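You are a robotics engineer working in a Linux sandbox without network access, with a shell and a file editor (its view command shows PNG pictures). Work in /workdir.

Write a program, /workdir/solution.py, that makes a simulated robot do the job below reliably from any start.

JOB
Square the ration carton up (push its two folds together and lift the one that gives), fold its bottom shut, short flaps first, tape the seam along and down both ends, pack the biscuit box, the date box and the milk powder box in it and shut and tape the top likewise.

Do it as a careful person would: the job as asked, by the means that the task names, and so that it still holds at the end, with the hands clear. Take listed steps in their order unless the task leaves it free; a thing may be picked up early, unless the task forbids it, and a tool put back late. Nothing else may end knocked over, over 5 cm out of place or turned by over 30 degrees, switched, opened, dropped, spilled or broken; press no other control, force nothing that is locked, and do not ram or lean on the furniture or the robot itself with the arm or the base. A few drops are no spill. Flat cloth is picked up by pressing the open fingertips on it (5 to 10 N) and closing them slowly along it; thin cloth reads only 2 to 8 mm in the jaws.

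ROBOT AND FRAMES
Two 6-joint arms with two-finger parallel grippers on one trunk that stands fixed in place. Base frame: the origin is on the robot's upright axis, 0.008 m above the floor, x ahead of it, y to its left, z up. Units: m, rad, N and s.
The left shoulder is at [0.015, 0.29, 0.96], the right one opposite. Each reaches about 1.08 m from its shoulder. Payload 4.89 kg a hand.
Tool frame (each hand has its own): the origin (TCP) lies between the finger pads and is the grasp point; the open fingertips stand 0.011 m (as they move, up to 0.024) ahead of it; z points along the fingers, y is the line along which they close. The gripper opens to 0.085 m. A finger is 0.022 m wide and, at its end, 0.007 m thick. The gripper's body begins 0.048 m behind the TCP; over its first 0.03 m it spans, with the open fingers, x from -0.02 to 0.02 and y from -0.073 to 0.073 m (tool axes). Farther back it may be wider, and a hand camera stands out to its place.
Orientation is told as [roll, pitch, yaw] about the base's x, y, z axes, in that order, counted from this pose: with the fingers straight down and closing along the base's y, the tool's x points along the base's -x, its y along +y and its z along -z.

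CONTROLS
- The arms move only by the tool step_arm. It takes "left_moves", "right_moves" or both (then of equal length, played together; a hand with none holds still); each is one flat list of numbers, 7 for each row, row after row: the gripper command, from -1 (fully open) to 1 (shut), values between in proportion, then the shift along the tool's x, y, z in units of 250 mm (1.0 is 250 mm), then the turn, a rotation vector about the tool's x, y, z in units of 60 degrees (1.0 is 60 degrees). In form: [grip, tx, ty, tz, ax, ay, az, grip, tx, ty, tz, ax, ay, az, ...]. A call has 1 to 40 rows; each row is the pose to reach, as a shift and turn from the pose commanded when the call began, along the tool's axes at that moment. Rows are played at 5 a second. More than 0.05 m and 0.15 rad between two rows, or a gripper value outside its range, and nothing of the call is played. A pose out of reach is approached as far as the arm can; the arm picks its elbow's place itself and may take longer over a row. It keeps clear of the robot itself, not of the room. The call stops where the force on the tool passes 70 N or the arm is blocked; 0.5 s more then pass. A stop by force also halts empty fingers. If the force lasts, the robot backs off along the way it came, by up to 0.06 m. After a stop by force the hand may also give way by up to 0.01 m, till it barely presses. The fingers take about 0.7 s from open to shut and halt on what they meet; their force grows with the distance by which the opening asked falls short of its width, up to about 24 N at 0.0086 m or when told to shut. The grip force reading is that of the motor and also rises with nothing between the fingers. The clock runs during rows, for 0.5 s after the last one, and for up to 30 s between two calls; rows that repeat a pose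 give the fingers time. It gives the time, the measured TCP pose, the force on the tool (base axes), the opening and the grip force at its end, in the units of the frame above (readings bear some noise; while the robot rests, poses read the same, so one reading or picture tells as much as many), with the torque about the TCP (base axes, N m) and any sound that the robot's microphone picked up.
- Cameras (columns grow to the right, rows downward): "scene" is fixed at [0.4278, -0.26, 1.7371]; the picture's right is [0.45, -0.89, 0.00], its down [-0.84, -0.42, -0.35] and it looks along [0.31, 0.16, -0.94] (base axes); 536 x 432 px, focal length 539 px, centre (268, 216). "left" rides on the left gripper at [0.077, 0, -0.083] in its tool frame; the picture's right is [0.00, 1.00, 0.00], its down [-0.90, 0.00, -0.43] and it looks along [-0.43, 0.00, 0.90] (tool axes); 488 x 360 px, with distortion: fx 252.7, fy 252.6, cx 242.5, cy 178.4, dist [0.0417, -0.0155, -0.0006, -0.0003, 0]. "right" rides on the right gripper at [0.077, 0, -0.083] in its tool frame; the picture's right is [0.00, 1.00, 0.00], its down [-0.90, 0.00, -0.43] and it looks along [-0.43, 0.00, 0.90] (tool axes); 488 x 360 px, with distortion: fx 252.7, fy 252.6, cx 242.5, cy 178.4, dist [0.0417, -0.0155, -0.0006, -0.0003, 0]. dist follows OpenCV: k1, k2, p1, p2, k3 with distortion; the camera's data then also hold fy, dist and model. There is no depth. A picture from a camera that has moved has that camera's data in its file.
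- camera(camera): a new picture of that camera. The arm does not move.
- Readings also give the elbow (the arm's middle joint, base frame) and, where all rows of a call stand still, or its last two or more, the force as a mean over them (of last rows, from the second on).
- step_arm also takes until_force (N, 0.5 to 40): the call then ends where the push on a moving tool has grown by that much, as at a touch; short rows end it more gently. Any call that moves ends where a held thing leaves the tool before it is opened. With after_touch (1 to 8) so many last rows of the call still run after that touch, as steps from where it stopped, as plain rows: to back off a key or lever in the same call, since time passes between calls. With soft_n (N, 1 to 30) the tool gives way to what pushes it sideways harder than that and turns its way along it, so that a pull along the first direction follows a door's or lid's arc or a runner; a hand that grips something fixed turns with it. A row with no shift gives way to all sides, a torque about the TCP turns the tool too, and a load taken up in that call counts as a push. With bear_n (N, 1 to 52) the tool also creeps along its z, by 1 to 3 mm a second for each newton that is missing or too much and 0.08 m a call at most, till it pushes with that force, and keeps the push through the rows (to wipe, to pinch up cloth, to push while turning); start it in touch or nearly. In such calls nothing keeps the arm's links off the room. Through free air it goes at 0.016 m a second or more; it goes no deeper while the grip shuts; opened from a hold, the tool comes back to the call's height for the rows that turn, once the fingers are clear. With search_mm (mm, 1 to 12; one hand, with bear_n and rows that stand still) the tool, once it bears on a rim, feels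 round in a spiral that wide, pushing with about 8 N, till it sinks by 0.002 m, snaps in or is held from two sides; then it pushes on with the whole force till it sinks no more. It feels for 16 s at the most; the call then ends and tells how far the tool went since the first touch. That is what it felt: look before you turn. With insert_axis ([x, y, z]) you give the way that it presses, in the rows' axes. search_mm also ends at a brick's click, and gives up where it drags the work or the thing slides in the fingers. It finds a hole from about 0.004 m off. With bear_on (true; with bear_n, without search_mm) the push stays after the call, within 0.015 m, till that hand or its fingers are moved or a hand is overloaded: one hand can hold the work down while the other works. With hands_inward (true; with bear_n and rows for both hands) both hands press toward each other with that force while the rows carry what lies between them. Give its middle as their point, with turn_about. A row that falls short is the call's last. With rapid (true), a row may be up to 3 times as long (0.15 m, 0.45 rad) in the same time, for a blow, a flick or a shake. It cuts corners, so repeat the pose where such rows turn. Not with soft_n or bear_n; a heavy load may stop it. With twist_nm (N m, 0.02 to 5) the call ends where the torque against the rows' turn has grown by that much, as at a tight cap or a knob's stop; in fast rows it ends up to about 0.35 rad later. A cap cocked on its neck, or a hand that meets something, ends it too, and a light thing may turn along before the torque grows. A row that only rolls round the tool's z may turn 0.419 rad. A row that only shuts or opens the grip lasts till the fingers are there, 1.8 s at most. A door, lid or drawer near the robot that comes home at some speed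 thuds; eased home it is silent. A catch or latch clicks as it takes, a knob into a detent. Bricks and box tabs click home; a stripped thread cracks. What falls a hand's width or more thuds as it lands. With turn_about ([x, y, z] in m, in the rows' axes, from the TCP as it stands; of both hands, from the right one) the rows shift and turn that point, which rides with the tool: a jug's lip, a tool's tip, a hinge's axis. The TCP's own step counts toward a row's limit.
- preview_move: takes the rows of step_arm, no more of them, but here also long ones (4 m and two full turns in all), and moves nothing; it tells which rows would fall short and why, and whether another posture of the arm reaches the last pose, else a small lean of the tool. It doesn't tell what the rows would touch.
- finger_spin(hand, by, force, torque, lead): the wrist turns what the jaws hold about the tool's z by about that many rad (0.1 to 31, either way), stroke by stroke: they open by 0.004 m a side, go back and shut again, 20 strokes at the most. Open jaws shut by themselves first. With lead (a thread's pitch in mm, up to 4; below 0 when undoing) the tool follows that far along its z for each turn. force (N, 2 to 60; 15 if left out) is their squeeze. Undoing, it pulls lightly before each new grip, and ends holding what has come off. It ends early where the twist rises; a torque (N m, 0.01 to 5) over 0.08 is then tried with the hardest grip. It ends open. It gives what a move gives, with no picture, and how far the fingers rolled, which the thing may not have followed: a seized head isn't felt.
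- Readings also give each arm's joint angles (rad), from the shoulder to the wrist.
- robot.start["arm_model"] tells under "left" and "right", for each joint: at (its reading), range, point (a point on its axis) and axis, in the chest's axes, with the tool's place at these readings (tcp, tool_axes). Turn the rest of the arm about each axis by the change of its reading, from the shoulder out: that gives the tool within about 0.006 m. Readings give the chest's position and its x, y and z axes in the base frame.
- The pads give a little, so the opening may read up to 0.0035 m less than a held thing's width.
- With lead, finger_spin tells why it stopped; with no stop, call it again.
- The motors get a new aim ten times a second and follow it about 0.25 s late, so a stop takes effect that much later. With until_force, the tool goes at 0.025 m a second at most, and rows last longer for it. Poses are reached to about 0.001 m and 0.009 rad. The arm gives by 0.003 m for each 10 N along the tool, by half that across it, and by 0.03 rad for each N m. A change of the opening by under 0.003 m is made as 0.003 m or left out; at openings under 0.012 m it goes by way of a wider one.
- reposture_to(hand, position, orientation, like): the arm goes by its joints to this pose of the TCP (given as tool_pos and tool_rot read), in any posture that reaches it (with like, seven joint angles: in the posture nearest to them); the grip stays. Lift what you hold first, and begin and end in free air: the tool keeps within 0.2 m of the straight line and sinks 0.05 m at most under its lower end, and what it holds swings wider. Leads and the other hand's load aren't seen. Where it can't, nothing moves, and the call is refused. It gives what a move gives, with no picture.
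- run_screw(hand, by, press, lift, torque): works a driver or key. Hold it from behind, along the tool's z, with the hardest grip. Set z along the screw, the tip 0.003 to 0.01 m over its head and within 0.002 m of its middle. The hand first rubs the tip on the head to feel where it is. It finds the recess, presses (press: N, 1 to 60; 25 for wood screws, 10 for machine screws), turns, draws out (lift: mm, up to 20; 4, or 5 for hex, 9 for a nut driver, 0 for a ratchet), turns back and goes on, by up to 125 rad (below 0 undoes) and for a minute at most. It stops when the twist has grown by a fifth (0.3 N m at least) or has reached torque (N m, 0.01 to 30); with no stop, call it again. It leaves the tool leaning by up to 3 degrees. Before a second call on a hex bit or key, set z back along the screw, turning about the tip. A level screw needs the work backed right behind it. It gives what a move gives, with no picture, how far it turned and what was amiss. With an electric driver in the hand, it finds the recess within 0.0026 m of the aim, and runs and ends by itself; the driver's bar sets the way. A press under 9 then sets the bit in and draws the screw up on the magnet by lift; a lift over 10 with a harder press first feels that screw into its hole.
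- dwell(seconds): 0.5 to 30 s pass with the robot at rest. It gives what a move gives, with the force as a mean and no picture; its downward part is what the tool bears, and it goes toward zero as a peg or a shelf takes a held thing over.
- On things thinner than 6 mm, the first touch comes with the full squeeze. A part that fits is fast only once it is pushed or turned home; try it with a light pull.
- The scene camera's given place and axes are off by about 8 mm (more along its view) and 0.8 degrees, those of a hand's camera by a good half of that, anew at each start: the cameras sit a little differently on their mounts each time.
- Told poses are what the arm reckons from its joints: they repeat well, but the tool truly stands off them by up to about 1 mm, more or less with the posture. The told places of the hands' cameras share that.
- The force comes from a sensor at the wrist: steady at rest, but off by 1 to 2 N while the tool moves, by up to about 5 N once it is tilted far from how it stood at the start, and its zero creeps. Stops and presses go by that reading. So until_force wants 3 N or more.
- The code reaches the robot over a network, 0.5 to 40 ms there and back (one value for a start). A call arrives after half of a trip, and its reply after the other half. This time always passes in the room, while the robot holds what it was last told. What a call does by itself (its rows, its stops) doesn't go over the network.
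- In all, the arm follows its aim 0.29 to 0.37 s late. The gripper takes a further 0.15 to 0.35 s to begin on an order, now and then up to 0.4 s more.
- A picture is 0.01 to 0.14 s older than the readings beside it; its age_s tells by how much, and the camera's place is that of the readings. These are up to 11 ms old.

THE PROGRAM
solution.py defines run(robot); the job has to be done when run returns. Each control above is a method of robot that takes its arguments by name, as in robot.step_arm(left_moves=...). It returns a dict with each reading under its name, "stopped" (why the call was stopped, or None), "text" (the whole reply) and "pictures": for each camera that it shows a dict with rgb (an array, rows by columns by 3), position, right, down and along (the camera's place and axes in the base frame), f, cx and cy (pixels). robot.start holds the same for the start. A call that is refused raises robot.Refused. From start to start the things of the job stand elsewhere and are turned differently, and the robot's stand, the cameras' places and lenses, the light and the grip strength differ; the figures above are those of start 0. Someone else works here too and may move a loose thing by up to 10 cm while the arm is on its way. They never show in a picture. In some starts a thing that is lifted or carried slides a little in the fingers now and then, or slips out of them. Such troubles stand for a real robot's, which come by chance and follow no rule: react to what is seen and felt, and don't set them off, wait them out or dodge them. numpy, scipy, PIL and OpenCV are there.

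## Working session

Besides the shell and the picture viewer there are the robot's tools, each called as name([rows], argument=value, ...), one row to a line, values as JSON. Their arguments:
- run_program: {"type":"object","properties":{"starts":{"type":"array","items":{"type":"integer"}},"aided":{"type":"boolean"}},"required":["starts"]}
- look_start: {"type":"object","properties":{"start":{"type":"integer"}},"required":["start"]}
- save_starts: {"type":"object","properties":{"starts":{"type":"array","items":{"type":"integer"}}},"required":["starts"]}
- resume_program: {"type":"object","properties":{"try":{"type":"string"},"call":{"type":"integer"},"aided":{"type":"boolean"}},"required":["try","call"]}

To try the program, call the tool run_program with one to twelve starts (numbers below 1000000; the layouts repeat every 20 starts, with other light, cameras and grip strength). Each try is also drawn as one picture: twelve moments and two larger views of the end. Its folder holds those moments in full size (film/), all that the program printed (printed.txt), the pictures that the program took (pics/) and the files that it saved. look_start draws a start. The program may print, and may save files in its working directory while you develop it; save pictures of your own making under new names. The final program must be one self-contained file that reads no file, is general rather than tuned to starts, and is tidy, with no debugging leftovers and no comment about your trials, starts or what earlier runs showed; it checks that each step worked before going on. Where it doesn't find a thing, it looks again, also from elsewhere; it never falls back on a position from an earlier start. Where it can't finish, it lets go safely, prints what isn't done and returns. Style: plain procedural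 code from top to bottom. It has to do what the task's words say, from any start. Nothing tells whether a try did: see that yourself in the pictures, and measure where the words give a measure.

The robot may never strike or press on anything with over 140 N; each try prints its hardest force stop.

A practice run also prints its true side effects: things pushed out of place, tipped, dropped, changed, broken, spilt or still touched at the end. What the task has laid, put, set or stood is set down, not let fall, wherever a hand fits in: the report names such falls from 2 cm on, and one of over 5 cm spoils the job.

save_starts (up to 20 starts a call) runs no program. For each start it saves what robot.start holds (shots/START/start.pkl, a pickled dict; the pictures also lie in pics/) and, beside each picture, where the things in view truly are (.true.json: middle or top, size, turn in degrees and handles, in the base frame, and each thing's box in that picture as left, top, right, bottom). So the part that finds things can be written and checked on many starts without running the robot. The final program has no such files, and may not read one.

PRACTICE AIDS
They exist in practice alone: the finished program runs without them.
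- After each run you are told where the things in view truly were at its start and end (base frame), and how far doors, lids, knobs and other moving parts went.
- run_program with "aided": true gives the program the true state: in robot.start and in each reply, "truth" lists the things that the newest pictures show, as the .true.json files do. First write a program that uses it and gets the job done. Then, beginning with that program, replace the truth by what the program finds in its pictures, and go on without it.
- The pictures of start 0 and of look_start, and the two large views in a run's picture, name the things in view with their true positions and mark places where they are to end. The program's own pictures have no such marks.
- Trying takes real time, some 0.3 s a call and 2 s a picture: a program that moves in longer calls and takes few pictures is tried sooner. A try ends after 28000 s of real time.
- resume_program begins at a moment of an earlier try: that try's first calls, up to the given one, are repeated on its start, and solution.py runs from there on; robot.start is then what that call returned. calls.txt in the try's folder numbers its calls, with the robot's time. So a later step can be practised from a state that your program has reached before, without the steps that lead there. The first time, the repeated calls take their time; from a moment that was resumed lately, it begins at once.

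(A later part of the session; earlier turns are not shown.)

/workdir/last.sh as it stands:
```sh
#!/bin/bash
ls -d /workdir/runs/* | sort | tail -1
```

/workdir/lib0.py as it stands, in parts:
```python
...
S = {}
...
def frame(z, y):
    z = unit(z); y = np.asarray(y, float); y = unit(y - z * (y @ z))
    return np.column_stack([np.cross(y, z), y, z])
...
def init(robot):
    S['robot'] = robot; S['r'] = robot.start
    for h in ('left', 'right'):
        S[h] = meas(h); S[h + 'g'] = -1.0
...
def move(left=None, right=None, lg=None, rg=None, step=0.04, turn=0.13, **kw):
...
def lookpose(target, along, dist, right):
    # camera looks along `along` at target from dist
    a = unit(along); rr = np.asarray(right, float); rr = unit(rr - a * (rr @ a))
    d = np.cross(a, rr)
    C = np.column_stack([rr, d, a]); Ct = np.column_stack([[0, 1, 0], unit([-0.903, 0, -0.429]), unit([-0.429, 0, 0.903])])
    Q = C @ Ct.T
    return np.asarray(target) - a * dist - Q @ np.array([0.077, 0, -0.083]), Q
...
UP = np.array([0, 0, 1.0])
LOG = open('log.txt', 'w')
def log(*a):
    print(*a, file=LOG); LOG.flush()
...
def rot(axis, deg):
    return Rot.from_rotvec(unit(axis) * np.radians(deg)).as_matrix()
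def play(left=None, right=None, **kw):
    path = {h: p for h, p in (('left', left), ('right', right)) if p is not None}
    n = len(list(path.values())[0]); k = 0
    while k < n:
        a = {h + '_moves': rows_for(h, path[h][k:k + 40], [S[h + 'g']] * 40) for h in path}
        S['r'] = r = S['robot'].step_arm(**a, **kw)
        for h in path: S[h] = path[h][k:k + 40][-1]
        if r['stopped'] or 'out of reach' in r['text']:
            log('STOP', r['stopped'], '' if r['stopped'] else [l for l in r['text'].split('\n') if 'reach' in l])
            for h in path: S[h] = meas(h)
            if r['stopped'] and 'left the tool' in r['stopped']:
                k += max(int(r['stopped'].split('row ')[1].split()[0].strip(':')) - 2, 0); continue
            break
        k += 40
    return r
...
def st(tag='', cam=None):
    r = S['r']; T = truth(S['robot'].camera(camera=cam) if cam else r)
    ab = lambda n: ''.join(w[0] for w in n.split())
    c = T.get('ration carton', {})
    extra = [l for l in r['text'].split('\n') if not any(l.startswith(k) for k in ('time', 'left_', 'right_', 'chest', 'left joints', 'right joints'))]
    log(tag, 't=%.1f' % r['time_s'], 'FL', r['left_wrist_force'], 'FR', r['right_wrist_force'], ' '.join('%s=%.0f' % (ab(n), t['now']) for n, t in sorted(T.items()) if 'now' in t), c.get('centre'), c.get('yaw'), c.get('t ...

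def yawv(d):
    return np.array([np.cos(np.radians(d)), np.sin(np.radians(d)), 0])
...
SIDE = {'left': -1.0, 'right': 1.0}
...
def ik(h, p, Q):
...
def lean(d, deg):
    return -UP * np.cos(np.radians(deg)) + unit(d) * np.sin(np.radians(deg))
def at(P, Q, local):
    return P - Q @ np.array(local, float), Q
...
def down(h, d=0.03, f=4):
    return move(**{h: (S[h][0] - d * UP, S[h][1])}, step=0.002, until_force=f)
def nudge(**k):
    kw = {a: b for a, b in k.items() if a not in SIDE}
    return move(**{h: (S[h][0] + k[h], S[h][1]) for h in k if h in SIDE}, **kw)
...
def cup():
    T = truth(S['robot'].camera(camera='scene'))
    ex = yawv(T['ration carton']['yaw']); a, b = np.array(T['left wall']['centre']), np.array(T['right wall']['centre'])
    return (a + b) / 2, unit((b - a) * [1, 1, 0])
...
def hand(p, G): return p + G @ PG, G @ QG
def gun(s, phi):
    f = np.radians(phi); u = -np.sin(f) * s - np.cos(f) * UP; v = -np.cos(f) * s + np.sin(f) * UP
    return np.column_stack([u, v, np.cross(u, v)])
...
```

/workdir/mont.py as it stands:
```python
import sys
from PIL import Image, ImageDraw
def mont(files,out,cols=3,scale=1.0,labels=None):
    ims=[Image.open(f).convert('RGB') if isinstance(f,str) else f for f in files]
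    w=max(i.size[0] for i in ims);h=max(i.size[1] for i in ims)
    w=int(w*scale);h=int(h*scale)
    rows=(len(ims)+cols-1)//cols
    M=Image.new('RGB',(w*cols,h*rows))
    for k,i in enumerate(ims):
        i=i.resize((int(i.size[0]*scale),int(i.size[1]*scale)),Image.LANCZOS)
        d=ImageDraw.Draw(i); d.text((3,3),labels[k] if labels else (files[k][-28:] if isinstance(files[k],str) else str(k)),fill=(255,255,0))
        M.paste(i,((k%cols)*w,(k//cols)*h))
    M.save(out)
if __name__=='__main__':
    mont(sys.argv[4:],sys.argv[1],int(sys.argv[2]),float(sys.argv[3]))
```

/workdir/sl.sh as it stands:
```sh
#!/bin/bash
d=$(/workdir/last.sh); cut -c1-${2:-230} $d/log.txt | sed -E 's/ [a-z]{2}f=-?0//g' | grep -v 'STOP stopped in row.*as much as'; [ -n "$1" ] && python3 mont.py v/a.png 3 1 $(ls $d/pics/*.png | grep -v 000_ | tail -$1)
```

```bash
cd /workdir && ./sl.sh 5
```

```text
[ 0.533 -0.081  0.877] [ 0. -1.  0.]
[-0.0025  0.0193  0.0145] 0.0868
lp t=286.6 FL [-2.6, 1.4, 13.2] FR [0.0, -1.5, -3.9] bbf=87 btf=4 bw=92 fbf=90 ftf=2 lbf=90 lw=88 rbf=90 rw=88 [0.446, -0.078, 0.877] -90.0 90 
lp t=287.5 FL [-2.9, 0.6, 15.9] FR [0.0, -1.4, -3.7] bbf=89 btf=4 bw=92 fbf=90 ftf=1 lbf=90 lw=88 rbf=90 rw=88 [0.447, -0.078, 0.877] -90.0 90 
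lp t=288.3 FL [-2.8, -1.4, 18.9] FR [0.2, -1.5, -4.0] bbf=90 btf=5 bw=92 fbf=90 lbf=90 lw=88 rbf=90 rw=88 [0.449, -0.078, 0.877] -90.0 90 
lp t=289.2 FL [-2.9, -0.9, 23.9] FR [0.1, -1.6, -4.1] bbf=90 btf=5 bw=92 fbf=90 lbf=90 lw=88 rbf=90 rw=88 [0.449, -0.078, 0.877] -90.0 90 
press t=291.6 FL [-1.6, -1.6, 24.4] FR [0.2, -4.7, -3.7] bbf=90 btf=5 bw=92 fbf=90 lbf=90 lw=88 rbf=90 rw=88 [0.449, -0.078, 0.877] -90.0 90 
-0.04 t=292.9 FL [-1.2, -2.0, 24.0] FR [0.1, -3.1, -4.4] bbf=90 btf=5 bw=92 fbf=90 lbf=90 lw=88 rbf=90 rw=88 [0.449, -0.078, 0.877] -90.0 90 
-0.02 t=294.7 FL [-1.3, -2.0, 23.4] FR [-0.1, -3.6, -4.3] bbf=90 btf=5 bw=92 fbf=90 lbf=90 lw=88 rbf=90 rw=88 [0.449, -0.078, 0.877] -90.0 90 
0 t=296.6 FL [-1.5, -1.9, 23.6] FR [-0.3, -3.8, -3.3] bbf=90 btf=5 bw=92 fbf=90 lbf=90 lw=88 rbf=90 rw=88 [0.449, -0.078, 0.877] -90.0 90 
edge t=298.8 FL [-1.7, -1.8, 23.6] FR [0.3, -1.5, -4.0] bbf=90 bw=92 fbf=90 lbf=90 rbf=90 rw=88 [0.449, -0.078, 0.877] -90.0 90 
-0.11 t=300.3 FL [-1.0, 1.0, 23.7] FR [-1.5, -14.9, 6.3] bbf=90 bw=92 fbf=90 lbf=90 rbf=90 rw=88 [0.449, -0.077, 0.877] -90.0 90 ['heard: rip']
-0.09 t=302.1 FL [-2.2, 11.3, 22.9] FR [2.1, -29.5, 17.1] bbf=90 bw=90 fbf=90 ftf=-1 lbf=90 rbf=90 rw=90 [0.45, -0.074, 0.877] -90.0 90 
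-0.07 t=303.9 FL [-2.2, 9.4, 16.2] FR [1.5, -20.1, 10.1] bbf=90 bw=90 fbf=90 lbf=90 rbf=90 rw=90 [0.45, -0.048, 0.877] -90.0 90 
-0.05 t=305.7 FL [-0.8, 7.5, 11.3] FR [0.6, -17.0, 9.0] bbf=90 bw=90 fbf=90 lbf=90 rbf=90 rw=90 [0.449, -0.025, 0.877] -90.0 90 
end t=305.7 FL [-0.8, 7.5, 11.3] FR [0.6, -17.0, 9.0] bbf=90 bw=90 fbf=90 lbf=90 rbf=90 rw=90 [0.449, -0.025, 0.877] -90.0 90 
end t=305.7 FL [-0.8, 7.5, 11.3] FR [0.6, -17.0, 9.0] bbf=90 bw=90 fbf=90 lbf=90 rbf=90 rw=90 [0.449, -0.025, 0.877] -90.0 90 
up t=308.4 FL [-1.1, 5.8, 12.0] FR [0.1, -1.4, -4.3] bbf=90 bw=90 fbf=90 lbf=90 rbf=90 rw=90 [0.449, -0.025, 0.877] -90.0 90 
end t=308.4 FL [-1.1, 5.8, 12.0] FR [0.1, -1.4, -4.3] bbf=90 bw=90 fbf=90 lbf=90 rbf=90 rw=90 [0.449, -0.025, 0.877] -90.0 90 
```

View /workdir/v/a.png

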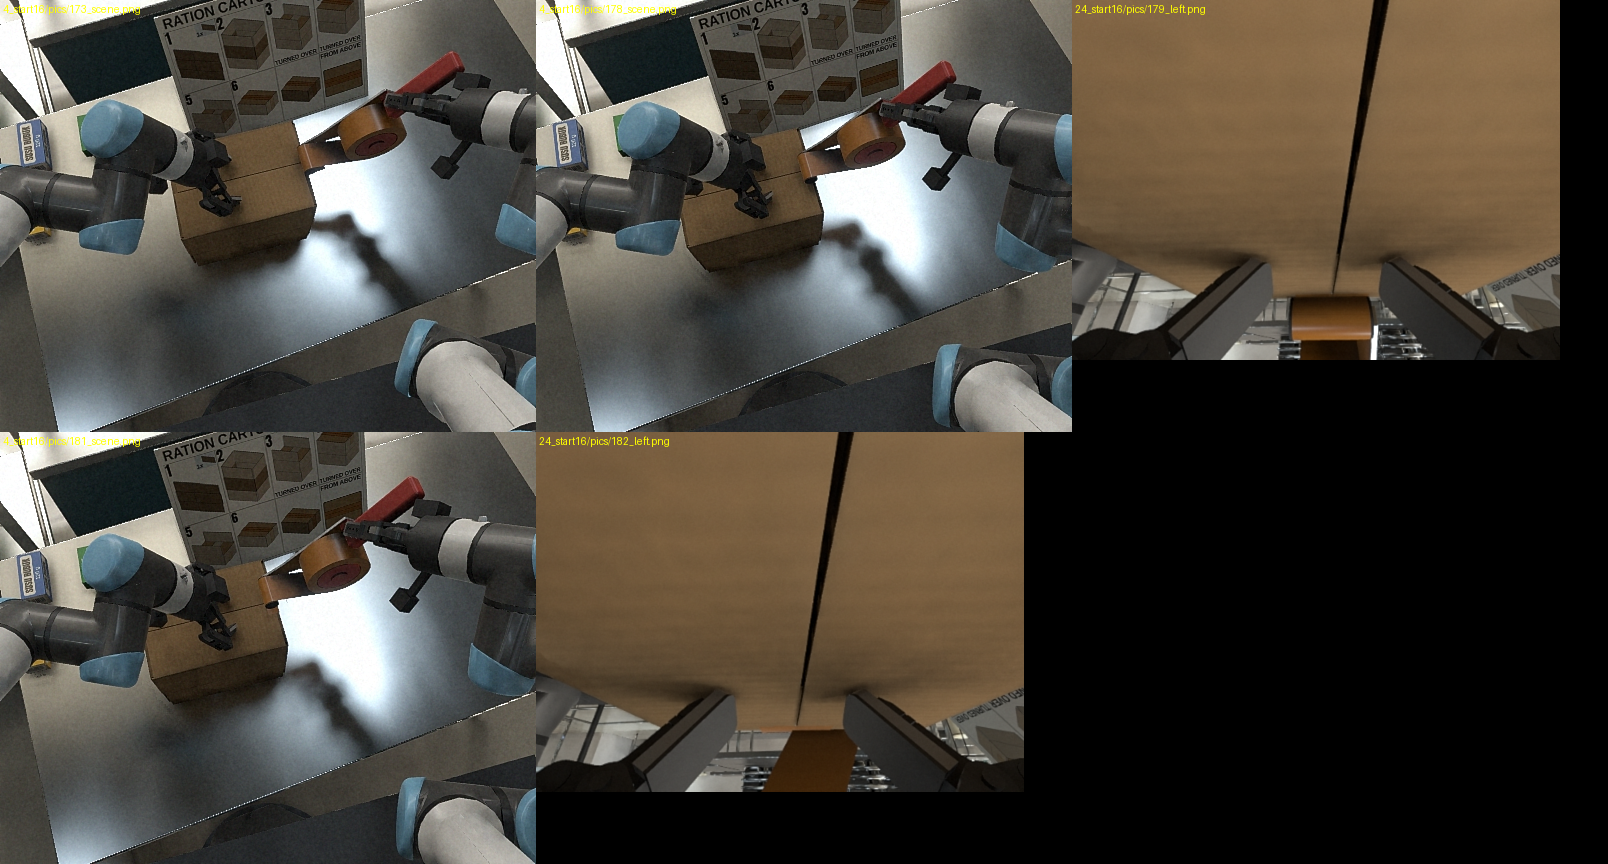

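```bash
cd /workdir && cat > e9.py <<'EOF'
def run(robot):
    init(robot); S['rightg'] = 1
    C, ex = cup(); log(C, ex); s = -ex; ey = np.cross(UP, ex)
    top = C + 0.053 * UP + 0.002 * ey
    def G(x, z, phi): return hand(top + x * s + z * UP, gun(s, phi))
    nudge(left=-0.01 * UP, step=0.003); st('lp')
    x0 = -0.132
    move(right=G(-0.15, -0.05, -15)); move(right=G(x0, -0.05, -15), step=0.002); st('press')
    for z in (-0.04, -0.02, 0):
        move(right=G(x0, z, -15), step=0.004); st(z)
    R = 0.0095
    play(right=[G(x0 + R - R * np.cos(a), R * np.sin(a), -15) for a in np.linspace(0, np.pi / 2, 8)]); st('edge')
    for x in (-0.11, -0.07, -0.02):
        move(right=G(x, R, -15), step=0.004); st(x)
    st('end', 'scene')
    nudge(left=0.05 * UP + 0.03 * s, step=0.005); st('left off', 'scene')
    QL = rot(ex, -35) @ frame(lean(ex, 25), -ex)
    move(left=at(top + 0.07 * ey + 0.06 * s + 0.04 * UP, QL, [0, 0, 0.024]), lg=1); down('left', 0.05); nudge(left=-0.002 * UP); st('hold')
    for x in (0.03, 0.08, 0.12):
        move(right=G(x, R, -15), step=0.004); st(x)
    st('edge', 'scene')
    for x in (0.15, 0.18, 0.2):
        move(right=G(x, R, -15), step=0.004); st(x)
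    st('beyond', 'scene')
    for z in (0, -0.01, -0.02, -0.03, -0.04, -0.05):
        move(right=G(0.2, z, -15), step=0.004); st(z)
    st('cut', 'scene')
    move(right=G(0.23, 0.1, -15)); st('up', 'scene')
EOF
cat lib0.py e9.py > solution.py
```

```text
(no output)
```

resume_program(try="023_start16", call=126, aided=true)

```text
start 16: the program crashed; ended at 286 s after 1 calls; force stops 0; side effects: ration carton back bottom is still touched; ration carton front bottom is still touched; ration gun is still touched; picture: runs/025_start16/film.png
truly, at the start (base frame, m): ration carton middle [0.419, -0.167, 0.742], turned -85.0 degrees; biscuit box middle [0.298, 0.154, 0.758], turned -78.0 degrees; ration carton inside top [0.375, -0.171, 0.829], turned -85.0 degrees; date box middle [0.413, 0.021, 0.756], turned 152.0 degrees; milk powder box middle [0.532, 0.141, 0.76], turned -12.0 degrees; ration carton back top flap middle [0.529, -0.327, 0.752], turned to 0.0 degrees (shut 90.0, open 0.0); ration carton back wall middle [0.435, -0.336, 0.752], turned to 178.0 degrees (shut 90.0, open 0.0); red tape gun middle [0.49, -0.603, 0.769], turned 15.0 degrees; ration carton back bottom flap middle [0.342, -0.345, 0.752], turned to 0.0 degrees (shut 90.0, open 0.0); ration carton front top flap middle [0.512, -0.158, 0.742], turned to 0.0 degrees (shut 90.0, open 0.0); leaflet middle [0.819, -0.214, 0.873], turned -85.0 degrees; ration carton left top flap middle [0.505, -0.124, 0.749], turned to 0.0 degrees (shut 90.0, open 0.0); ration carton left wall middle [0.416, -0.132, 0.749], turned to 2.0 degrees (shut 90.0, open 0.0); ration carton front bottom flap middle [0.326, -0.176, 0.742], turned to 0.0 degrees (shut 90.0, open 0.0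); ration carton left bottom flap middle [0.326, -0.141, 0.749], turned to 0.0 degrees (shut 90.0, open 0.0)
truly, at the end (base frame, m): ration carton middle [0.446, -0.078, 0.877], turned -90.0 degrees; biscuit box middle [0.65, 0.35, 0.758], turned 0.0 degrees; ration carton inside top [0.533, -0.078, 0.922], turned -90.0 degrees; date box middle [0.8, 0.2, 0.756], turned 180.0 degrees; milk powder box middle [0.799, 0.33, 0.76], turned 0.0 degrees; ration carton front bottom flap middle [0.489, -0.078, 0.929], turned to 88.6 degrees (shut 90.0, open 0.0); ration carton back bottom flap middle [0.577, -0.084, 0.931], turned to 85.6 degrees (shut 90.0, open 0.0); ration carton left bottom flap middle [0.531, -0.003, 0.924], turned to 89.7 degrees (shut 90.0, open 0.0); red tape gun middle [0.534, -0.36, 0.956], turned 90.0 degrees; ration carton right bottom flap middle [0.534, -0.16, 0.924], turned to 89.6 degrees (shut 90.0, open 0.0); ration carton back wall middle [0.62, -0.084, 0.877], turned to 92.3 degrees (shut 90.0, open 0.0); ration carton right wall middle [0.533, -0.203, 0.877], turned to 87.7 degrees (shut 90.0, open 0.0); ration carton front top flap middle [0.447, -0.078, 0.783], turned to 1.8 degrees (shut 90.0, open 0.0); ration carton back top flap middle [0.617, -0.084, 0.783], turned to 3.5 degrees (shut 90.0, open 0.0); leaflet middle [0.819, -0.214, 0.873], turned -85.0 degrees
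truly, parts that move: ration carton back top flap turns from 90 (shut) to 0 (open) degrees: 0 at the start, 0 to 3.5 on the way, 3.5 at the end; ration carton back wall turns from 90 (shut) to 0 (open) degrees: 178 at the start, 92.3 to 178 on the way, 92.3 at the end; ration carton back bottom flap turns from 90 (shut) to 0 (open) degrees: 0 at the start, 0 to 85.6 on the way, 85.6 at the end; ration carton front top flap turns from 90 (shut) to 0 (open) degrees: 0 at the start, 0 to 1.8 on the way, 1.8 at the end; ration carton left top flap turns from 90 (shut) to 0 (open) degrees: 0 at the start, 0 to 0 on the way, 0 at the end; ration carton left wall turns from 90 (shut) to 0 (open) degrees: 2 at the start, 2 to 2 on the way, 2 at the end; ration carton front bottom flap turns from 90 (shut) to 0 (open) degrees: 0 at the start, 0 to 88.6 on the way, 88.6 at the end; ration carton left bottom flap turns from 90 (shut) to 0 (open) degrees: 0 at the start, 0 to 89.7 on the way, 89.7 at the end
Traceback (most recent call last):
  File "solution.py", line 208, in run
    C, ex = cup(); log(C, ex); s = -ex; ey = np.cross(UP, ex)
            ~~~^^
  File "solution.py", line 158, in cup
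    ex = yawv(T['ration carton']['yaw']); a, b = np.array(T['left wall']['centre']), np.array(T['right wall']['centre'])
                                                          ~^^^^^^^^^^^^^
KeyError: 'left wall'
```

```bash
cd /workdir && ./sl.sh 6 | sed -E 's/ (lbf|rbf|btf|ftf|lw|rw)=[-0-9]+//g'
```

```text
(no output)
```

View /workdir/v/a.png

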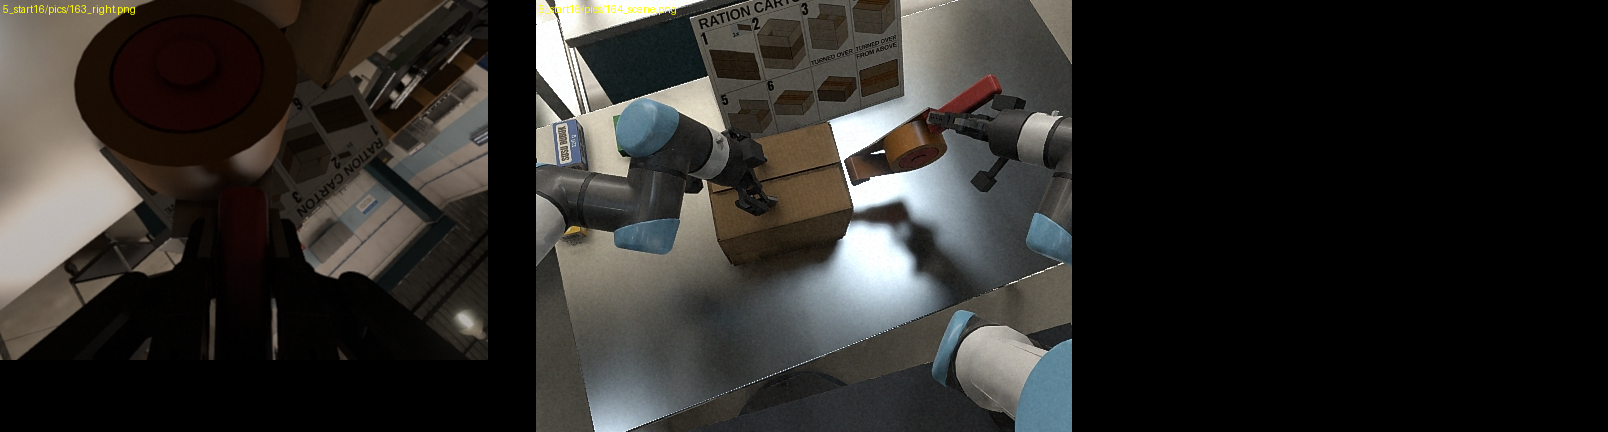

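```bash
cd /workdir && sed -i 's/C, ex = cup(); log(C, ex); s = -ex/C, ex = np.array([0.533, -0.081, 0.877]), yawv(-90); s = -ex/' e9.py && cat lib0.py e9.py > solution.py
```

```text
(no output)
```

resume_program(try="023_start16", call=126, aided=true)

```text
start 16: the program ran to its end; ended at 343 s after 34 calls; force stops 0; side effects: ration carton back bottom is still touched; ration gun is still touched; picture: runs/026_start16/film.png
truly, at the start (base frame, m): ration carton middle [0.419, -0.167, 0.742], turned -85.0 degrees; biscuit box middle [0.298, 0.154, 0.758], turned -78.0 degrees; ration carton inside top [0.375, -0.171, 0.829], turned -85.0 degrees; date box middle [0.413, 0.021, 0.756], turned 152.0 degrees; milk powder box middle [0.532, 0.141, 0.76], turned -12.0 degrees; ration carton back top flap middle [0.529, -0.327, 0.752], turned to 0.0 degrees (shut 90.0, open 0.0); ration carton back wall middle [0.435, -0.336, 0.752], turned to 178.0 degrees (shut 90.0, open 0.0); red tape gun middle [0.49, -0.603, 0.769], turned 15.0 degrees; ration carton back bottom flap middle [0.342, -0.345, 0.752], turned to 0.0 degrees (shut 90.0, open 0.0); ration carton front top flap middle [0.512, -0.158, 0.742], turned to 0.0 degrees (shut 90.0, open 0.0); leaflet middle [0.819, -0.214, 0.873], turned -85.0 degrees; ration carton left top flap middle [0.505, -0.124, 0.749], turned to 0.0 degrees (shut 90.0, open 0.0); ration carton left wall middle [0.416, -0.132, 0.749], turned to 2.0 degrees (shut 90.0, open 0.0); ration carton front bottom flap middle [0.326, -0.176, 0.742], turned to 0.0 degrees (shut 90.0, open 0.0); ration carton left bottom flap middle [0.326, -0.141, 0.749], turned to 0.0 degrees (shut 90.0, open 0.0)
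truly, at the end (base frame, m): ration carton middle [0.447, -0.075, 0.877], turned -90.0 degrees; biscuit box middle [0.65, 0.35, 0.758], turned 0.0 degrees; ration carton inside top [0.534, -0.075, 0.922], turned -90.0 degrees; date box middle [0.8, 0.2, 0.756], turned 180.0 degrees; milk powder box middle [0.799, 0.33, 0.76], turned 0.0 degrees; red tape gun middle [0.537, 0.063, 1.157], turned 96.0 degrees; ration carton back bottom flap middle [0.578, -0.082, 0.928], turned to 90.1 degrees (shut 90.0, open 0.0); ration carton left bottom flap middle [0.533, 0.0, 0.924], turned to 89.9 degrees (shut 90.0, open 0.0); ration carton back wall middle [0.621, -0.082, 0.877], turned to 92.3 degrees (shut 90.0, open 0.0); ration carton front bottom flap middle [0.491, -0.075, 0.928], turned to 90.1 degrees (shut 90.0, open 0.0); ration carton right bottom flap middle [0.536, -0.157, 0.924], turned to 89.9 degrees (shut 90.0, open 0.0); ration carton right wall middle [0.534, -0.201, 0.877], turned to 87.7 degrees (shut 90.0, open 0.0); ration carton front top flap middle [0.448, -0.075, 0.783], turned to 0.7 degrees (shut 90.0, open 0.0); leaflet middle [0.819, -0.214, 0.873], turned -85.0 degrees
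truly, parts that move: ration carton back top flap turns from 90 (shut) to 0 (open) degrees: 0 at the start, 0 to 5.5 on the way, 5.5 at the end; ration carton back wall turns from 90 (shut) to 0 (open) degrees: 178 at the start, 92.3 to 178 on the way, 92.3 at the end; ration carton back bottom flap turns from 90 (shut) to 0 (open) degrees: 0 at the start, 0 to 90.3 on the way, 90.1 at the end; ration carton front top flap turns from 90 (shut) to 0 (open) degrees: 0 at the start, -0.3 to 1.8 on the way, 0.7 at the end; ration carton left top flap turns from 90 (shut) to 0 (open) degrees: 0 at the start, 0 to 0 on the way, 0 at the end; ration carton left wall turns from 90 (shut) to 0 (open) degrees: 2 at the start, 2 to 87.7 on the way, 87.7 at the end; ration carton front bottom flap turns from 90 (shut) to 0 (open) degrees: 0 at the start, 0 to 90.3 on the way, 90.1 at the end; ration carton left bottom flap turns from 90 (shut) to 0 (open) degrees: 0 at the start, 0 to 90.1 on the way, 89.9 at the end
```

```bash
cd /workdir && ./sl.sh 6 | sed -E 's/ (lbf|rbf|btf|ftf|lw|rw)=[-0-9]+//g'
```

```text
lp t=287.2 FL [-2.5, -1.1, 23.6] FR [0.0, -1.8, -3.8] bbf=90 bw=92 fbf=90 [0.449, -0.078, 0.877] -90.0 90 
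press t=291.2 FL [-1.8, -0.9, 23.4] FR [-0.5, -3.3, -4.2] bbf=90 bw=92 fbf=90 [0.449, -0.078, 0.877] -90.0 90 
-0.04 t=292.4 FL [-1.8, -0.7, 23.3] FR [-0.1, -3.6, -4.3] bbf=90 bw=92 fbf=90 [0.449, -0.078, 0.877] -90.0 90 
-0.02 t=294.3 FL [-2.1, -0.8, 23.3] FR [0.1, -3.3, -4.1] bbf=90 bw=92 fbf=90 [0.449, -0.078, 0.877] -90.0 90 
0 t=296.1 FL [-1.7, -0.7, 23.3] FR [-0.5, -3.3, -3.1] bbf=90 bw=92 fbf=90 [0.449, -0.078, 0.877] -90.0 90 
edge t=298.4 FL [-1.2, -1.0, 23.0] FR [-0.8, -4.3, 0.7] bbf=90 bw=92 fbf=90 [0.449, -0.078, 0.877] -90.0 90 ['heard: rip']
-0.11 t=299.8 FL [-1.5, -1.0, 23.0] FR [0.3, -2.3, 2.4] bbf=90 bw=92 fbf=90 [0.449, -0.078, 0.877] -90.0 90 
-0.07 t=302.5 FL [-1.5, -1.2, 22.9] FR [0.4, -2.2, 2.7] bbf=90 bw=92 fbf=90 [0.449, -0.078, 0.877] -90.0 90 ['heard: rip']
-0.02 t=305.7 FL [-1.3, -0.9, 23.0] FR [0.4, -2.7, 3.5] bbf=90 bw=92 fbf=90 [0.449, -0.078, 0.877] -90.0 90 ['heard: rip, rip']
end t=305.7 FL [-1.3, -0.9, 23.0] FR [0.4, -2.7, 3.5] bbf=90 bw=92 fbf=90 [0.449, -0.078, 0.877] -90.0 90 ['heard: rip, rip']
STOP stopped in row 6 (left hand): the held thing left the tool; the commanded pose is now the measured one 
left off t=309.9 FL [-1.0, 1.7, 0.9] FR [0.4, -1.4, -3.5] bbf=90 bw=92 fbf=90 [0.448, -0.075, 0.877] -90.0 90 
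hold t=318.9 FL [-1.0, 0.2, 5.4] FR [-0.4, -1.6, -3.8] bbf=90 bw=92 fbf=90 [0.447, -0.075, 0.877] -90.0 90 
0.03 t=322.2 FL [-1.1, 0.1, 5.5] FR [-0.5, -1.6, -3.8] bbf=90 bw=92 fbf=90 [0.448, -0.075, 0.877] -90.0 90 
0.08 t=325.4 FL [-1.2, 0.6, 5.3] FR [0.6, -1.2, -4.2] bbf=90 bw=92 fbf=90 [0.448, -0.075, 0.877] -90.0 90 ['heard: snap']
0.12 t=328.1 FL [-1.0, 0.1, 5.6] FR [-0.2, -1.4, -3.5] bbf=90 bw=92 fbf=90 [0.448, -0.075, 0.877] -90.0 90 
edge t=328.1 FL [-1.0, 0.1, 5.6] FR [-0.2, -1.4, -3.5] bbf=90 bw=92 fbf=90 [0.448, -0.075, 0.877] -90.0 90 
0.15 t=330.4 FL [-0.9, 0.3, 5.8] FR [0.1, -1.5, -4.5] bbf=90 bw=92 fbf=90 [0.448, -0.075, 0.877] -90.0 90 
0.18 t=332.6 FL [-0.8, 0.4, 5.6] FR [-0.4, -1.4, -3.6] bbf=90 bw=92 fbf=90 [0.448, -0.075, 0.877] -90.0 90 
0.2 t=334.5 FL [-1.1, 0.1, 5.6] FR [0.2, -0.5, -4.1] bbf=90 bw=92 fbf=90 [0.448, -0.075, 0.877] -90.0 90 
beyond t=334.5 FL [-1.1, 0.1, 5.6] FR [0.2, -0.5, -4.1] bbf=90 bw=92 fbf=90 [0.448, -0.075, 0.877] -90.0 90 
0 t=335.7 FL [-0.9, 0.5, 5.6] FR [0.3, -1.7, -3.5] bbf=90 bw=92 fbf=90 [0.448, -0.075, 0.877] -90.0 90 
-0.01 t=337.0 FL [-0.8, 0.4, 5.6] FR [0.0, -1.2, -3.6] bbf=90 bw=92 fbf=90 [0.448, -0.075, 0.877] -90.0 90 
-0.02 t=338.2 FL [-0.8, 0.0, 5.6] FR [0.1, -1.2, -3.6] bbf=90 bw=92 fbf=90 [0.448, -0.075, 0.877] -90.0 90 
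-0.03 t=339.5 FL [-0.8, 0.3, 5.8] FR [0.5, -1.3, -4.1] bbf=90 bw=92 fbf=90 [0.448, -0.075, 0.877] -90.0 90 
-0.04 t=340.7 FL [-0.5, 0.4, 5.3] FR [0.8, -0.3, 12.4] bbf=90 bw=92 fbf=90 [0.447, -0.075, 0.877] -90.0 90 
-0.05 t=342.0 FL [-0.4, 0.4, 5.1] FR [0.7, 0.3, 25.9] bbf=90 bw=92 fbf=90 [0.447, -0.075, 0.877] -90.0 90 
cut t=342.0 FL [-0.4, 0.4, 5.1] FR [0.7, 0.3, 25.9] bbf=90 bw=92 fbf=90 None None None 
up t=343.4 FL [-1.5, 0.3, 5.3] FR [-0.1, -1.5, -3.4] bbf=90 bw=92 fbf=90 [0.447, -0.075, 0.877] -90.0 90 
```

View /workdir/v/a.png

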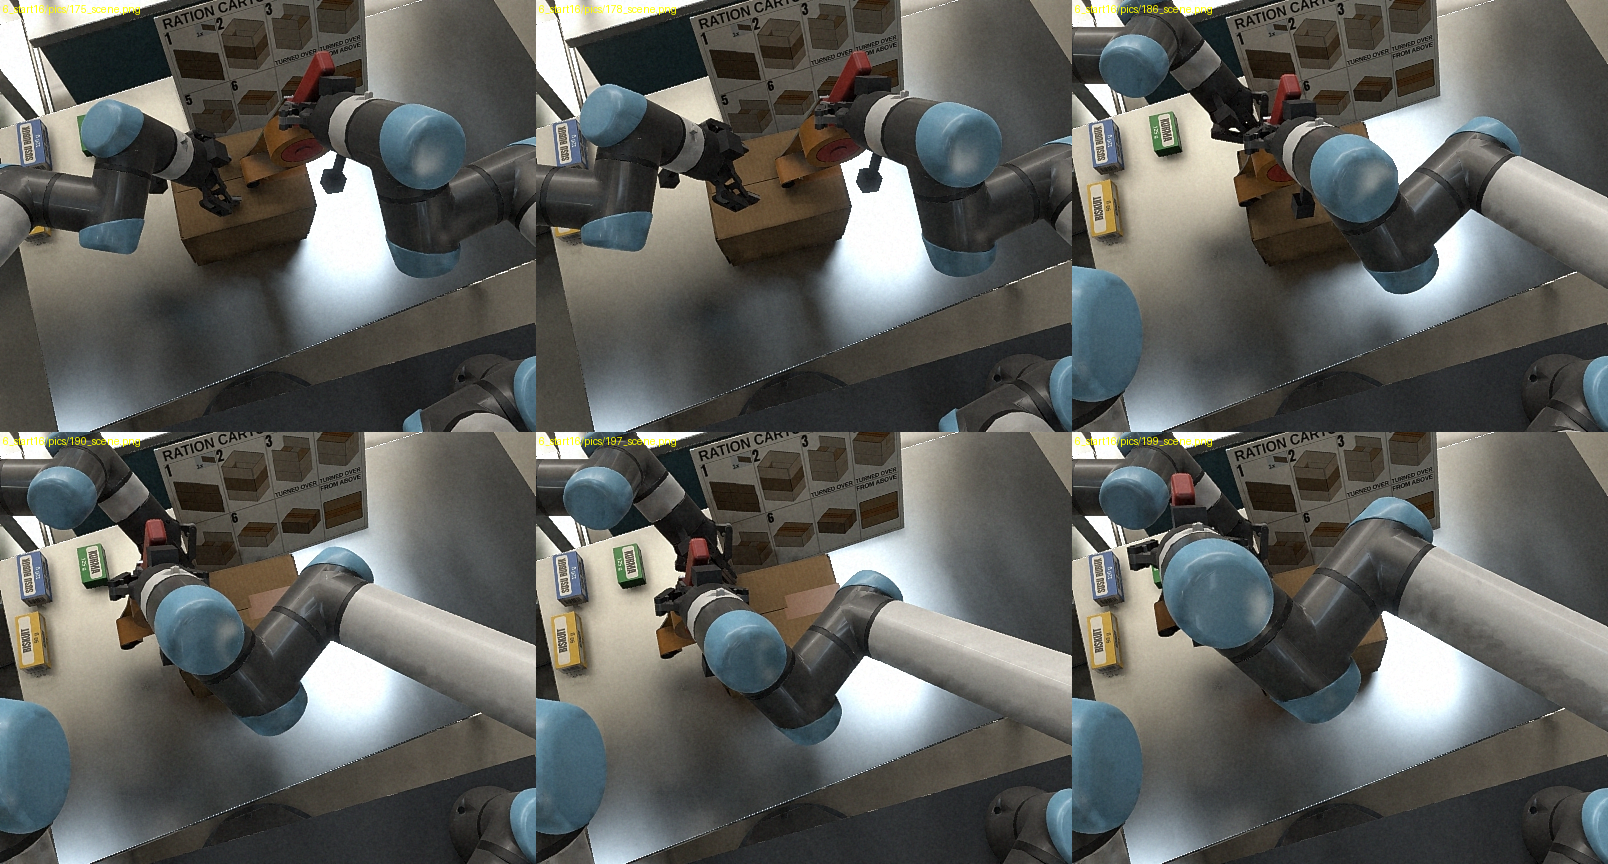

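```bash
cd /workdir && sed -i 's/for h in path: S\[h\] = meas(h)/for h in SIDE: S[h] = meas(h)/' lib0.py && cat > e10.py <<'EOF'
def run(robot):
    init(robot); S['rightg'] = 1
    C, ex = np.array([0.533, -0.081, 0.877]), yawv(-90); s = -ex; ey = np.cross(UP, ex)
    top = C + 0.053 * UP + 0.002 * ey
    def G(x, z, phi): return hand(top + x * s + z * UP, gun(s, phi))
    nudge(left=0.1 * UP); move(right=G(-0.4, 0.1, -30))
    move(left=lookpose(top, lean(ex, 35), 0.25, ey)); st('', 'left'); st('', 'scene')
    move(left=lookpose(top + 0.12 * ex, lean(-ex, 40), 0.2, ey)); st('', 'left')
    move(left=lookpose(top, lean(ex, 35), 0.3, ey))
    u = yawv(90); Gm = np.column_stack([u, np.cross(UP, u), UP]); P = top + 0.05 * UP
    move(right=hand(P, Gm)); move(left=lookpose(P + 0.02 * ex, -UP, 0.17, ey)); st('', 'left'); log(P)
EOF
cat lib0.py e10.py > solution.py; tail -1 runs/026*/calls.txt
```

```text
160 343.5 s camera
```

resume_program(try="026_start16", call=160, aided=true)

```text
start 16: the program ran to its end; ended at 362 s after 11 calls; force stops 0; side effects: ration gun is still touched; picture: runs/027_start16/film.png
truly, at the start (base frame, m): ration carton middle [0.419, -0.167, 0.742], turned -85.0 degrees; biscuit box middle [0.298, 0.154, 0.758], turned -78.0 degrees; ration carton inside top [0.375, -0.171, 0.829], turned -85.0 degrees; date box middle [0.413, 0.021, 0.756], turned 152.0 degrees; milk powder box middle [0.532, 0.141, 0.76], turned -12.0 degrees; ration carton back top flap middle [0.529, -0.327, 0.752], turned to 0.0 degrees (shut 90.0, open 0.0); ration carton back wall middle [0.435, -0.336, 0.752], turned to 178.0 degrees (shut 90.0, open 0.0); red tape gun middle [0.49, -0.603, 0.769], turned 15.0 degrees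; ration carton back bottom flap middle [0.342, -0.345, 0.752], turned to 0.0 degrees (shut 90.0, open 0.0); ration carton front top flap middle [0.512, -0.158, 0.742], turned to 0.0 degrees (shut 90.0, open 0.0); leaflet middle [0.819, -0.214, 0.873], turned -85.0 degrees; ration carton left top flap middle [0.505, -0.124, 0.749], turned to 0.0 degrees (shut 90.0, open 0.0); ration carton left wall middle [0.416, -0.132, 0.749], turned to 2.0 degrees (shut 90.0, open 0.0); ration carton front bottom flap middle [0.326, -0.176, 0.742], turned to 0.0 degrees (shut 90.0, open 0.0); ration carton left bottom flap middle [0.326, -0.141, 0.749], turned to 0.0 degrees (shut 90.0, open 0.0)
truly, at the end (base frame, m): ration carton middle [0.447, -0.075, 0.877], turned -90.0 degrees; biscuit box middle [0.65, 0.35, 0.758], turned 0.0 degrees; ration carton inside top [0.534, -0.075, 0.922], turned -90.0 degrees; date box middle [0.8, 0.2, 0.756], turned 180.0 degrees; milk powder box middle [0.799, 0.33, 0.76], turned 0.0 degrees; red tape gun middle [0.485, -0.223, 0.979], turned 90.0 degrees; ration carton right bottom flap middle [0.535, -0.157, 0.924], turned to 89.9 degrees (shut 90.0, open 0.0); ration carton right wall middle [0.534, -0.201, 0.877], turned to 87.7 degrees (shut 90.0, open 0.0); ration carton back bottom flap middle [0.578, -0.082, 0.928], turned to 90.1 degrees (shut 90.0, open 0.0); ration carton front bottom flap middle [0.49, -0.075, 0.928], turned to 90.1 degrees (shut 90.0, open 0.0); ration carton left bottom flap middle [0.532, 0.0, 0.924], turned to 89.9 degrees (shut 90.0, open 0.0); ration carton back wall middle [0.621, -0.082, 0.877], turned to 92.3 degrees (shut 90.0, open 0.0); ration carton right top flap middle [0.534, -0.201, 0.787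], turned to -0.0 degrees (shut 90.0, open 0.0); ration carton left wall middle [0.534, 0.043, 0.877], turned to 87.7 degrees (shut 90.0, open 0.0); ration carton front top flap middle [0.448, -0.075, 0.783], turned to 0.7 degrees (shut 90.0, open 0.0); leaflet middle [0.819, -0.214, 0.873], turned -85.0 degrees
truly, parts that move: ration carton back top flap turns from 90 (shut) to 0 (open) degrees: 0 at the start, 0 to 5.5 on the way, 1.7 at the end; ration carton back wall turns from 90 (shut) to 0 (open) degrees: 178 at the start, 92.3 to 178 on the way, 92.3 at the end; ration carton back bottom flap turns from 90 (shut) to 0 (open) degrees: 0 at the start, 0 to 90.3 on the way, 90.1 at the end; ration carton front top flap turns from 90 (shut) to 0 (open) degrees: 0 at the start, -0.3 to 1.8 on the way, 0.7 at the end; ration carton left top flap turns from 90 (shut) to 0 (open) degrees: 0 at the start, 0 to 0.2 on the way, 0.2 at the end; ration carton left wall turns from 90 (shut) to 0 (open) degrees: 2 at the start, 2 to 87.7 on the way, 87.7 at the end; ration carton front bottom flap turns from 90 (shut) to 0 (open) degrees: 0 at the start, 0 to 90.3 on the way, 90.1 at the end; ration carton left bottom flap turns from 90 (shut) to 0 (open) degrees: 0 at the start, 0 to 90.1 on the way, 89.9 at the end
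```

```bash
cd /workdir && d=$(./last.sh); tail -1 $d/log.txt; python3 mont.py v/a.png 2 1.5 $(ls $d/pics/*.png | tail -4)
```

```text
[ 0.535 -0.081  0.98 ]
```

View /workdir/v/a.png

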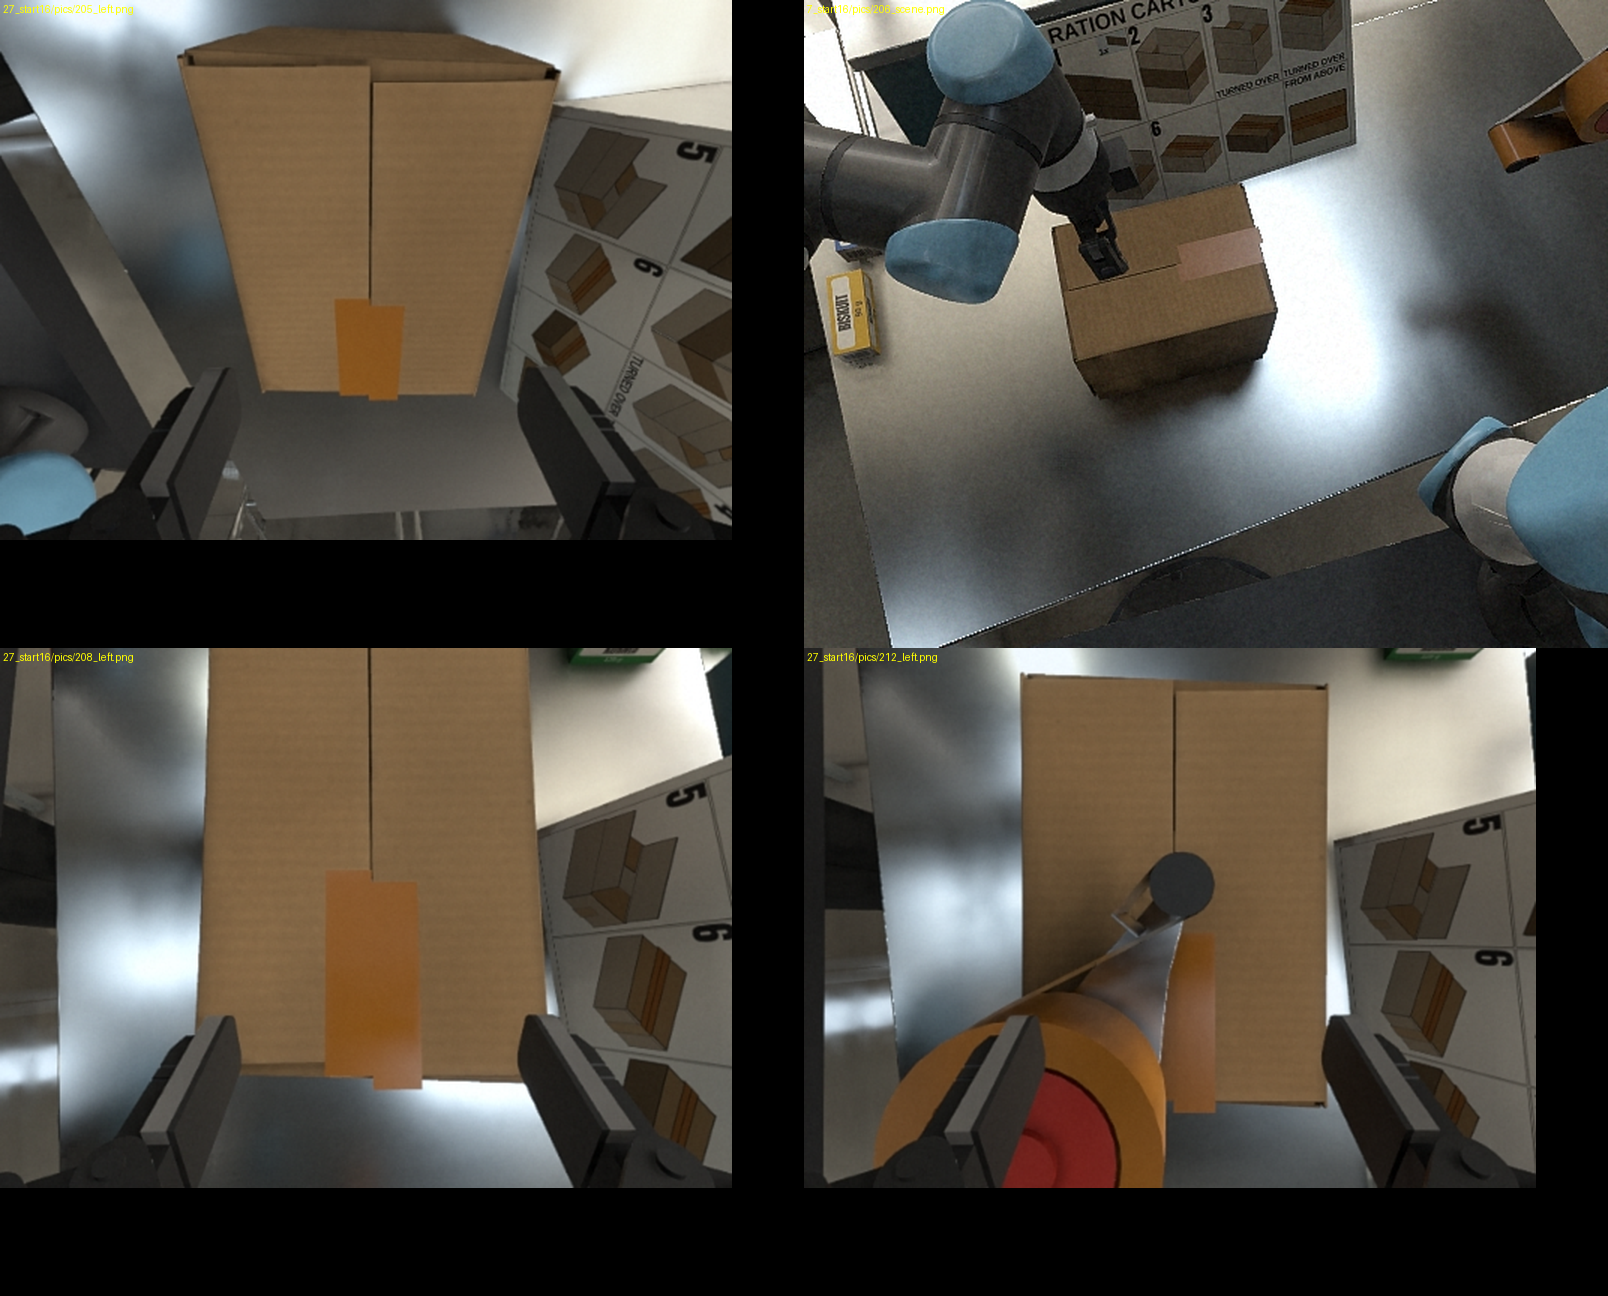

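```bash
cd /workdir && cat >> lib0.py <<'EOF'
def chain(a, b, r, n):
    return np.column_stack([np.linspace(a, b, n), np.full(n, r)])
def body(h, p, Q):
    q = ik(h, p, Q)
    if q is None: return None
    sg = SIDE[h]; e = yawv(np.degrees(sg * q[0])); n = sg * np.cross(UP, e); z = Q[:, 2]
    sh = np.array([0.06, -0.42 * sg, 0.96]); el = sh + 0.425 * (np.sin(q[1]) * e + np.cos(q[1]) * UP)
    w1 = el + 0.392 * (np.sin(q[1] + q[2]) * e + np.cos(q[1] + q[2]) * UP); W = p - 0.242 * z
    return np.vstack([chain(sh + 0.138 * n, el + 0.138 * n, 0.055, 9), chain(el + 0.147 * n, el + 0.027 * n, 0.055, 3), chain(el, w1, 0.04, 10),
        chain(w1 - 0.013 * n, w1 + 0.134 * n, 0.042, 4), chain(w1 + 0.134 * n, W, 0.046, 3), chain(W - 0.02 * z, p - 0.11 * z, 0.042, 4),
        chain(p - 0.055 * z - 0.05 * Q[:, 1], p - 0.055 * z + 0.05 * Q[:, 1], 0.024, 3), [[*(p + Q @ [0.077, 0, -0.083]), 0.02]]])
def gap(A, B):
    return (np.linalg.norm(A[:, None, :3] - B[None, :, :3], axis=2) - A[:, None, 3] - B[None, :, 3]).min()
def gun_body(p, Q):
    G = Q @ QG.T; o = p - G @ PG
    return np.vstack([chain(o + G @ [-0.17, 0.033, 0], o + G @ [-0.285, 0.033, 0], 0.02, 4), [[*(o + G @ [-0.1065, 0.0595, 0]), 0.06], [*(o + G @ [-0.03, 0.01, 0]), 0.035]]])
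EOF
cat > t1.py <<'EOF'
exec(open('lib0.py').read().replace("open('log.txt', 'w')","open('/dev/null','w')"))
import itertools
for H in (0.19,0.105):
 for yaw in (-105,-90,-75):
  ex=yawv(yaw); ey=np.cross(UP,ex); s=-ex
  print('H',H,'yaw',yaw)
  for cx in (0.42,0.5,0.58):
   row=[]
   for cy in (0.0,-0.08,-0.16,-0.24):
    top=np.array([cx,cy,0.74+H])
    Rs=[hand(top+x*s+z*UP,gun(s,phi)) for x,z,phi in [(0.0,0.012,-10),(0.02,0.012,10),(0.04,0.012,30),(0.06,0.012,50),(0.09,0.012,70),(0.13,0.012,70),(0.136,-0.05,70)]]
    qs=[ik('right',*r) for r in Rs]
    if any(q is None for q in qs): row.append('unreach'.ljust(38)); continue
    B=np.vstack([np.vstack([body('right',*r),gun_body(*r)]) for r in Rs])
    best=(-1,)
    for x,lf,ll in itertools.product((-0.06,0,0.06),(15,30,45),(0,20,40)):
        Q=rot(ex,-lf)@frame(lean(ex,ll),-ex); A=body('left',*at(top+x*ex+0.06*ey,Q,[0,0,0.024]))
        if A is not None: best=max(best,(round(gap(A,B),3),x,lf,ll))
    row.append(('%s e%.2f w%.2f'%(' '.join(map(str,best)),min(q[2] for q in qs),max(q[4] for q in qs))).ljust(38))
   print(cx,*row)
EOF
python3 t1.py
```

```text
H 0.19 yaw -105
0.42 unreach                                unreach                                -0.036 0 30 20 e0.47 w2.60             -0.032 -0.06 45 40 e0.99 w2.65        
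0.5 unreach                                unreach                                unreach                                -0.043 -0.06 15 40 e0.83 w2.72        
0.58 unreach                                unreach                                unreach                                -0.056 0.06 15 40 e0.61 w2.78         
H 0.19 yaw -90
0.42 unreach                                -0.021 -0.06 45 40 e0.44 w2.68         -0.022 -0.06 45 40 e1.00 w2.72         -0.026 -0.06 45 40 e1.36 w2.76        
0.5 unreach                                -0.018 -0.06 45 40 e0.28 w2.75         -0.013 -0.06 45 40 e0.94 w2.79         -0.027 -0.06 45 40 e1.32 w2.83        
0.58 unreach                                unreach                                -0.029 -0.06 45 40 e0.85 w2.84         -0.03 0 30 40 e1.25 w2.87             
H 0.19 yaw -75
0.42 -0.036 0 15 40 e0.57 w2.78             -0.042 -0.06 15 40 e1.07 w2.80         -0.036 0 15 40 e1.42 w2.82             -0.014 -0.06 45 40 e1.72 w2.85        
0.5 -0.03 0 30 40 e0.61 w2.84              -0.034 -0.06 30 40 e1.10 w2.86         -0.014 -0.06 45 40 e1.45 w2.87         -0.01 -0.06 45 40 e1.75 w2.88         
0.58 -0.017 -0.06 45 40 e0.60 w2.87         -0.019 -0.06 45 40 e1.10 w2.88         -0.01 -0.06 45 40 e1.44 w2.88          -0.01 -0.06 45 40 e1.71 w2.88         
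H 0.105 yaw -105
0.42 unreach                                unreach                                -0.027 -0.06 45 40 e0.65 w2.60         -0.011 -0.06 45 40 e1.10 w2.65        
0.5 unreach                                unreach                                -0.036 -0.06 30 20 e0.37 w2.67         -0.034 -0.06 30 40 e0.95 w2.72        
0.58 unreach                                unreach                                unreach                                -0.045 -0.06 15 40 e0.74 w2.78        
H 0.105 yaw -90
0.42 unreach                                -0.015 -0.06 45 40 e0.62 w2.68         -0.01 -0.06 45 40 e1.10 w2.72          -0.01 -0.06 45 40 e1.45 w2.76         
0.5 unreach                                -0.01 -0.06 45 40 e0.51 w2.75          -0.01 -0.06 45 40 e1.04 w2.79          -0.01 -0.06 45 40 e1.40 w2.83         
0.58 unreach                                -0.01 -0.06 45 40 e0.30 w2.81          -0.012 -0.06 45 40 e0.95 w2.84         -0.018 -0.06 45 40 e1.33 w2.87        
H 0.105 yaw -75
0.42 -0.041 0.06 15 40 e0.72 w2.78          -0.053 0.06 15 0 e1.17 w2.80           -0.03 0 30 40 e1.50 w2.82              -0.003 -0.06 45 20 e1.80 w2.85        
0.5 -0.029 0 30 0 e0.74 w2.84              -0.03 0 30 40 e1.19 w2.86              -0.003 -0.06 45 20 e1.53 w2.87         -0.003 -0.06 45 20 e1.81 w2.88        
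0.58 -0.009 0 45 40 e0.70 w2.87             -0.008 0 45 40 e1.16 w2.88             -0.003 -0.06 45 20 e1.48 w2.88         -0.003 -0.06 45 20 e1.74 w2.88        
```

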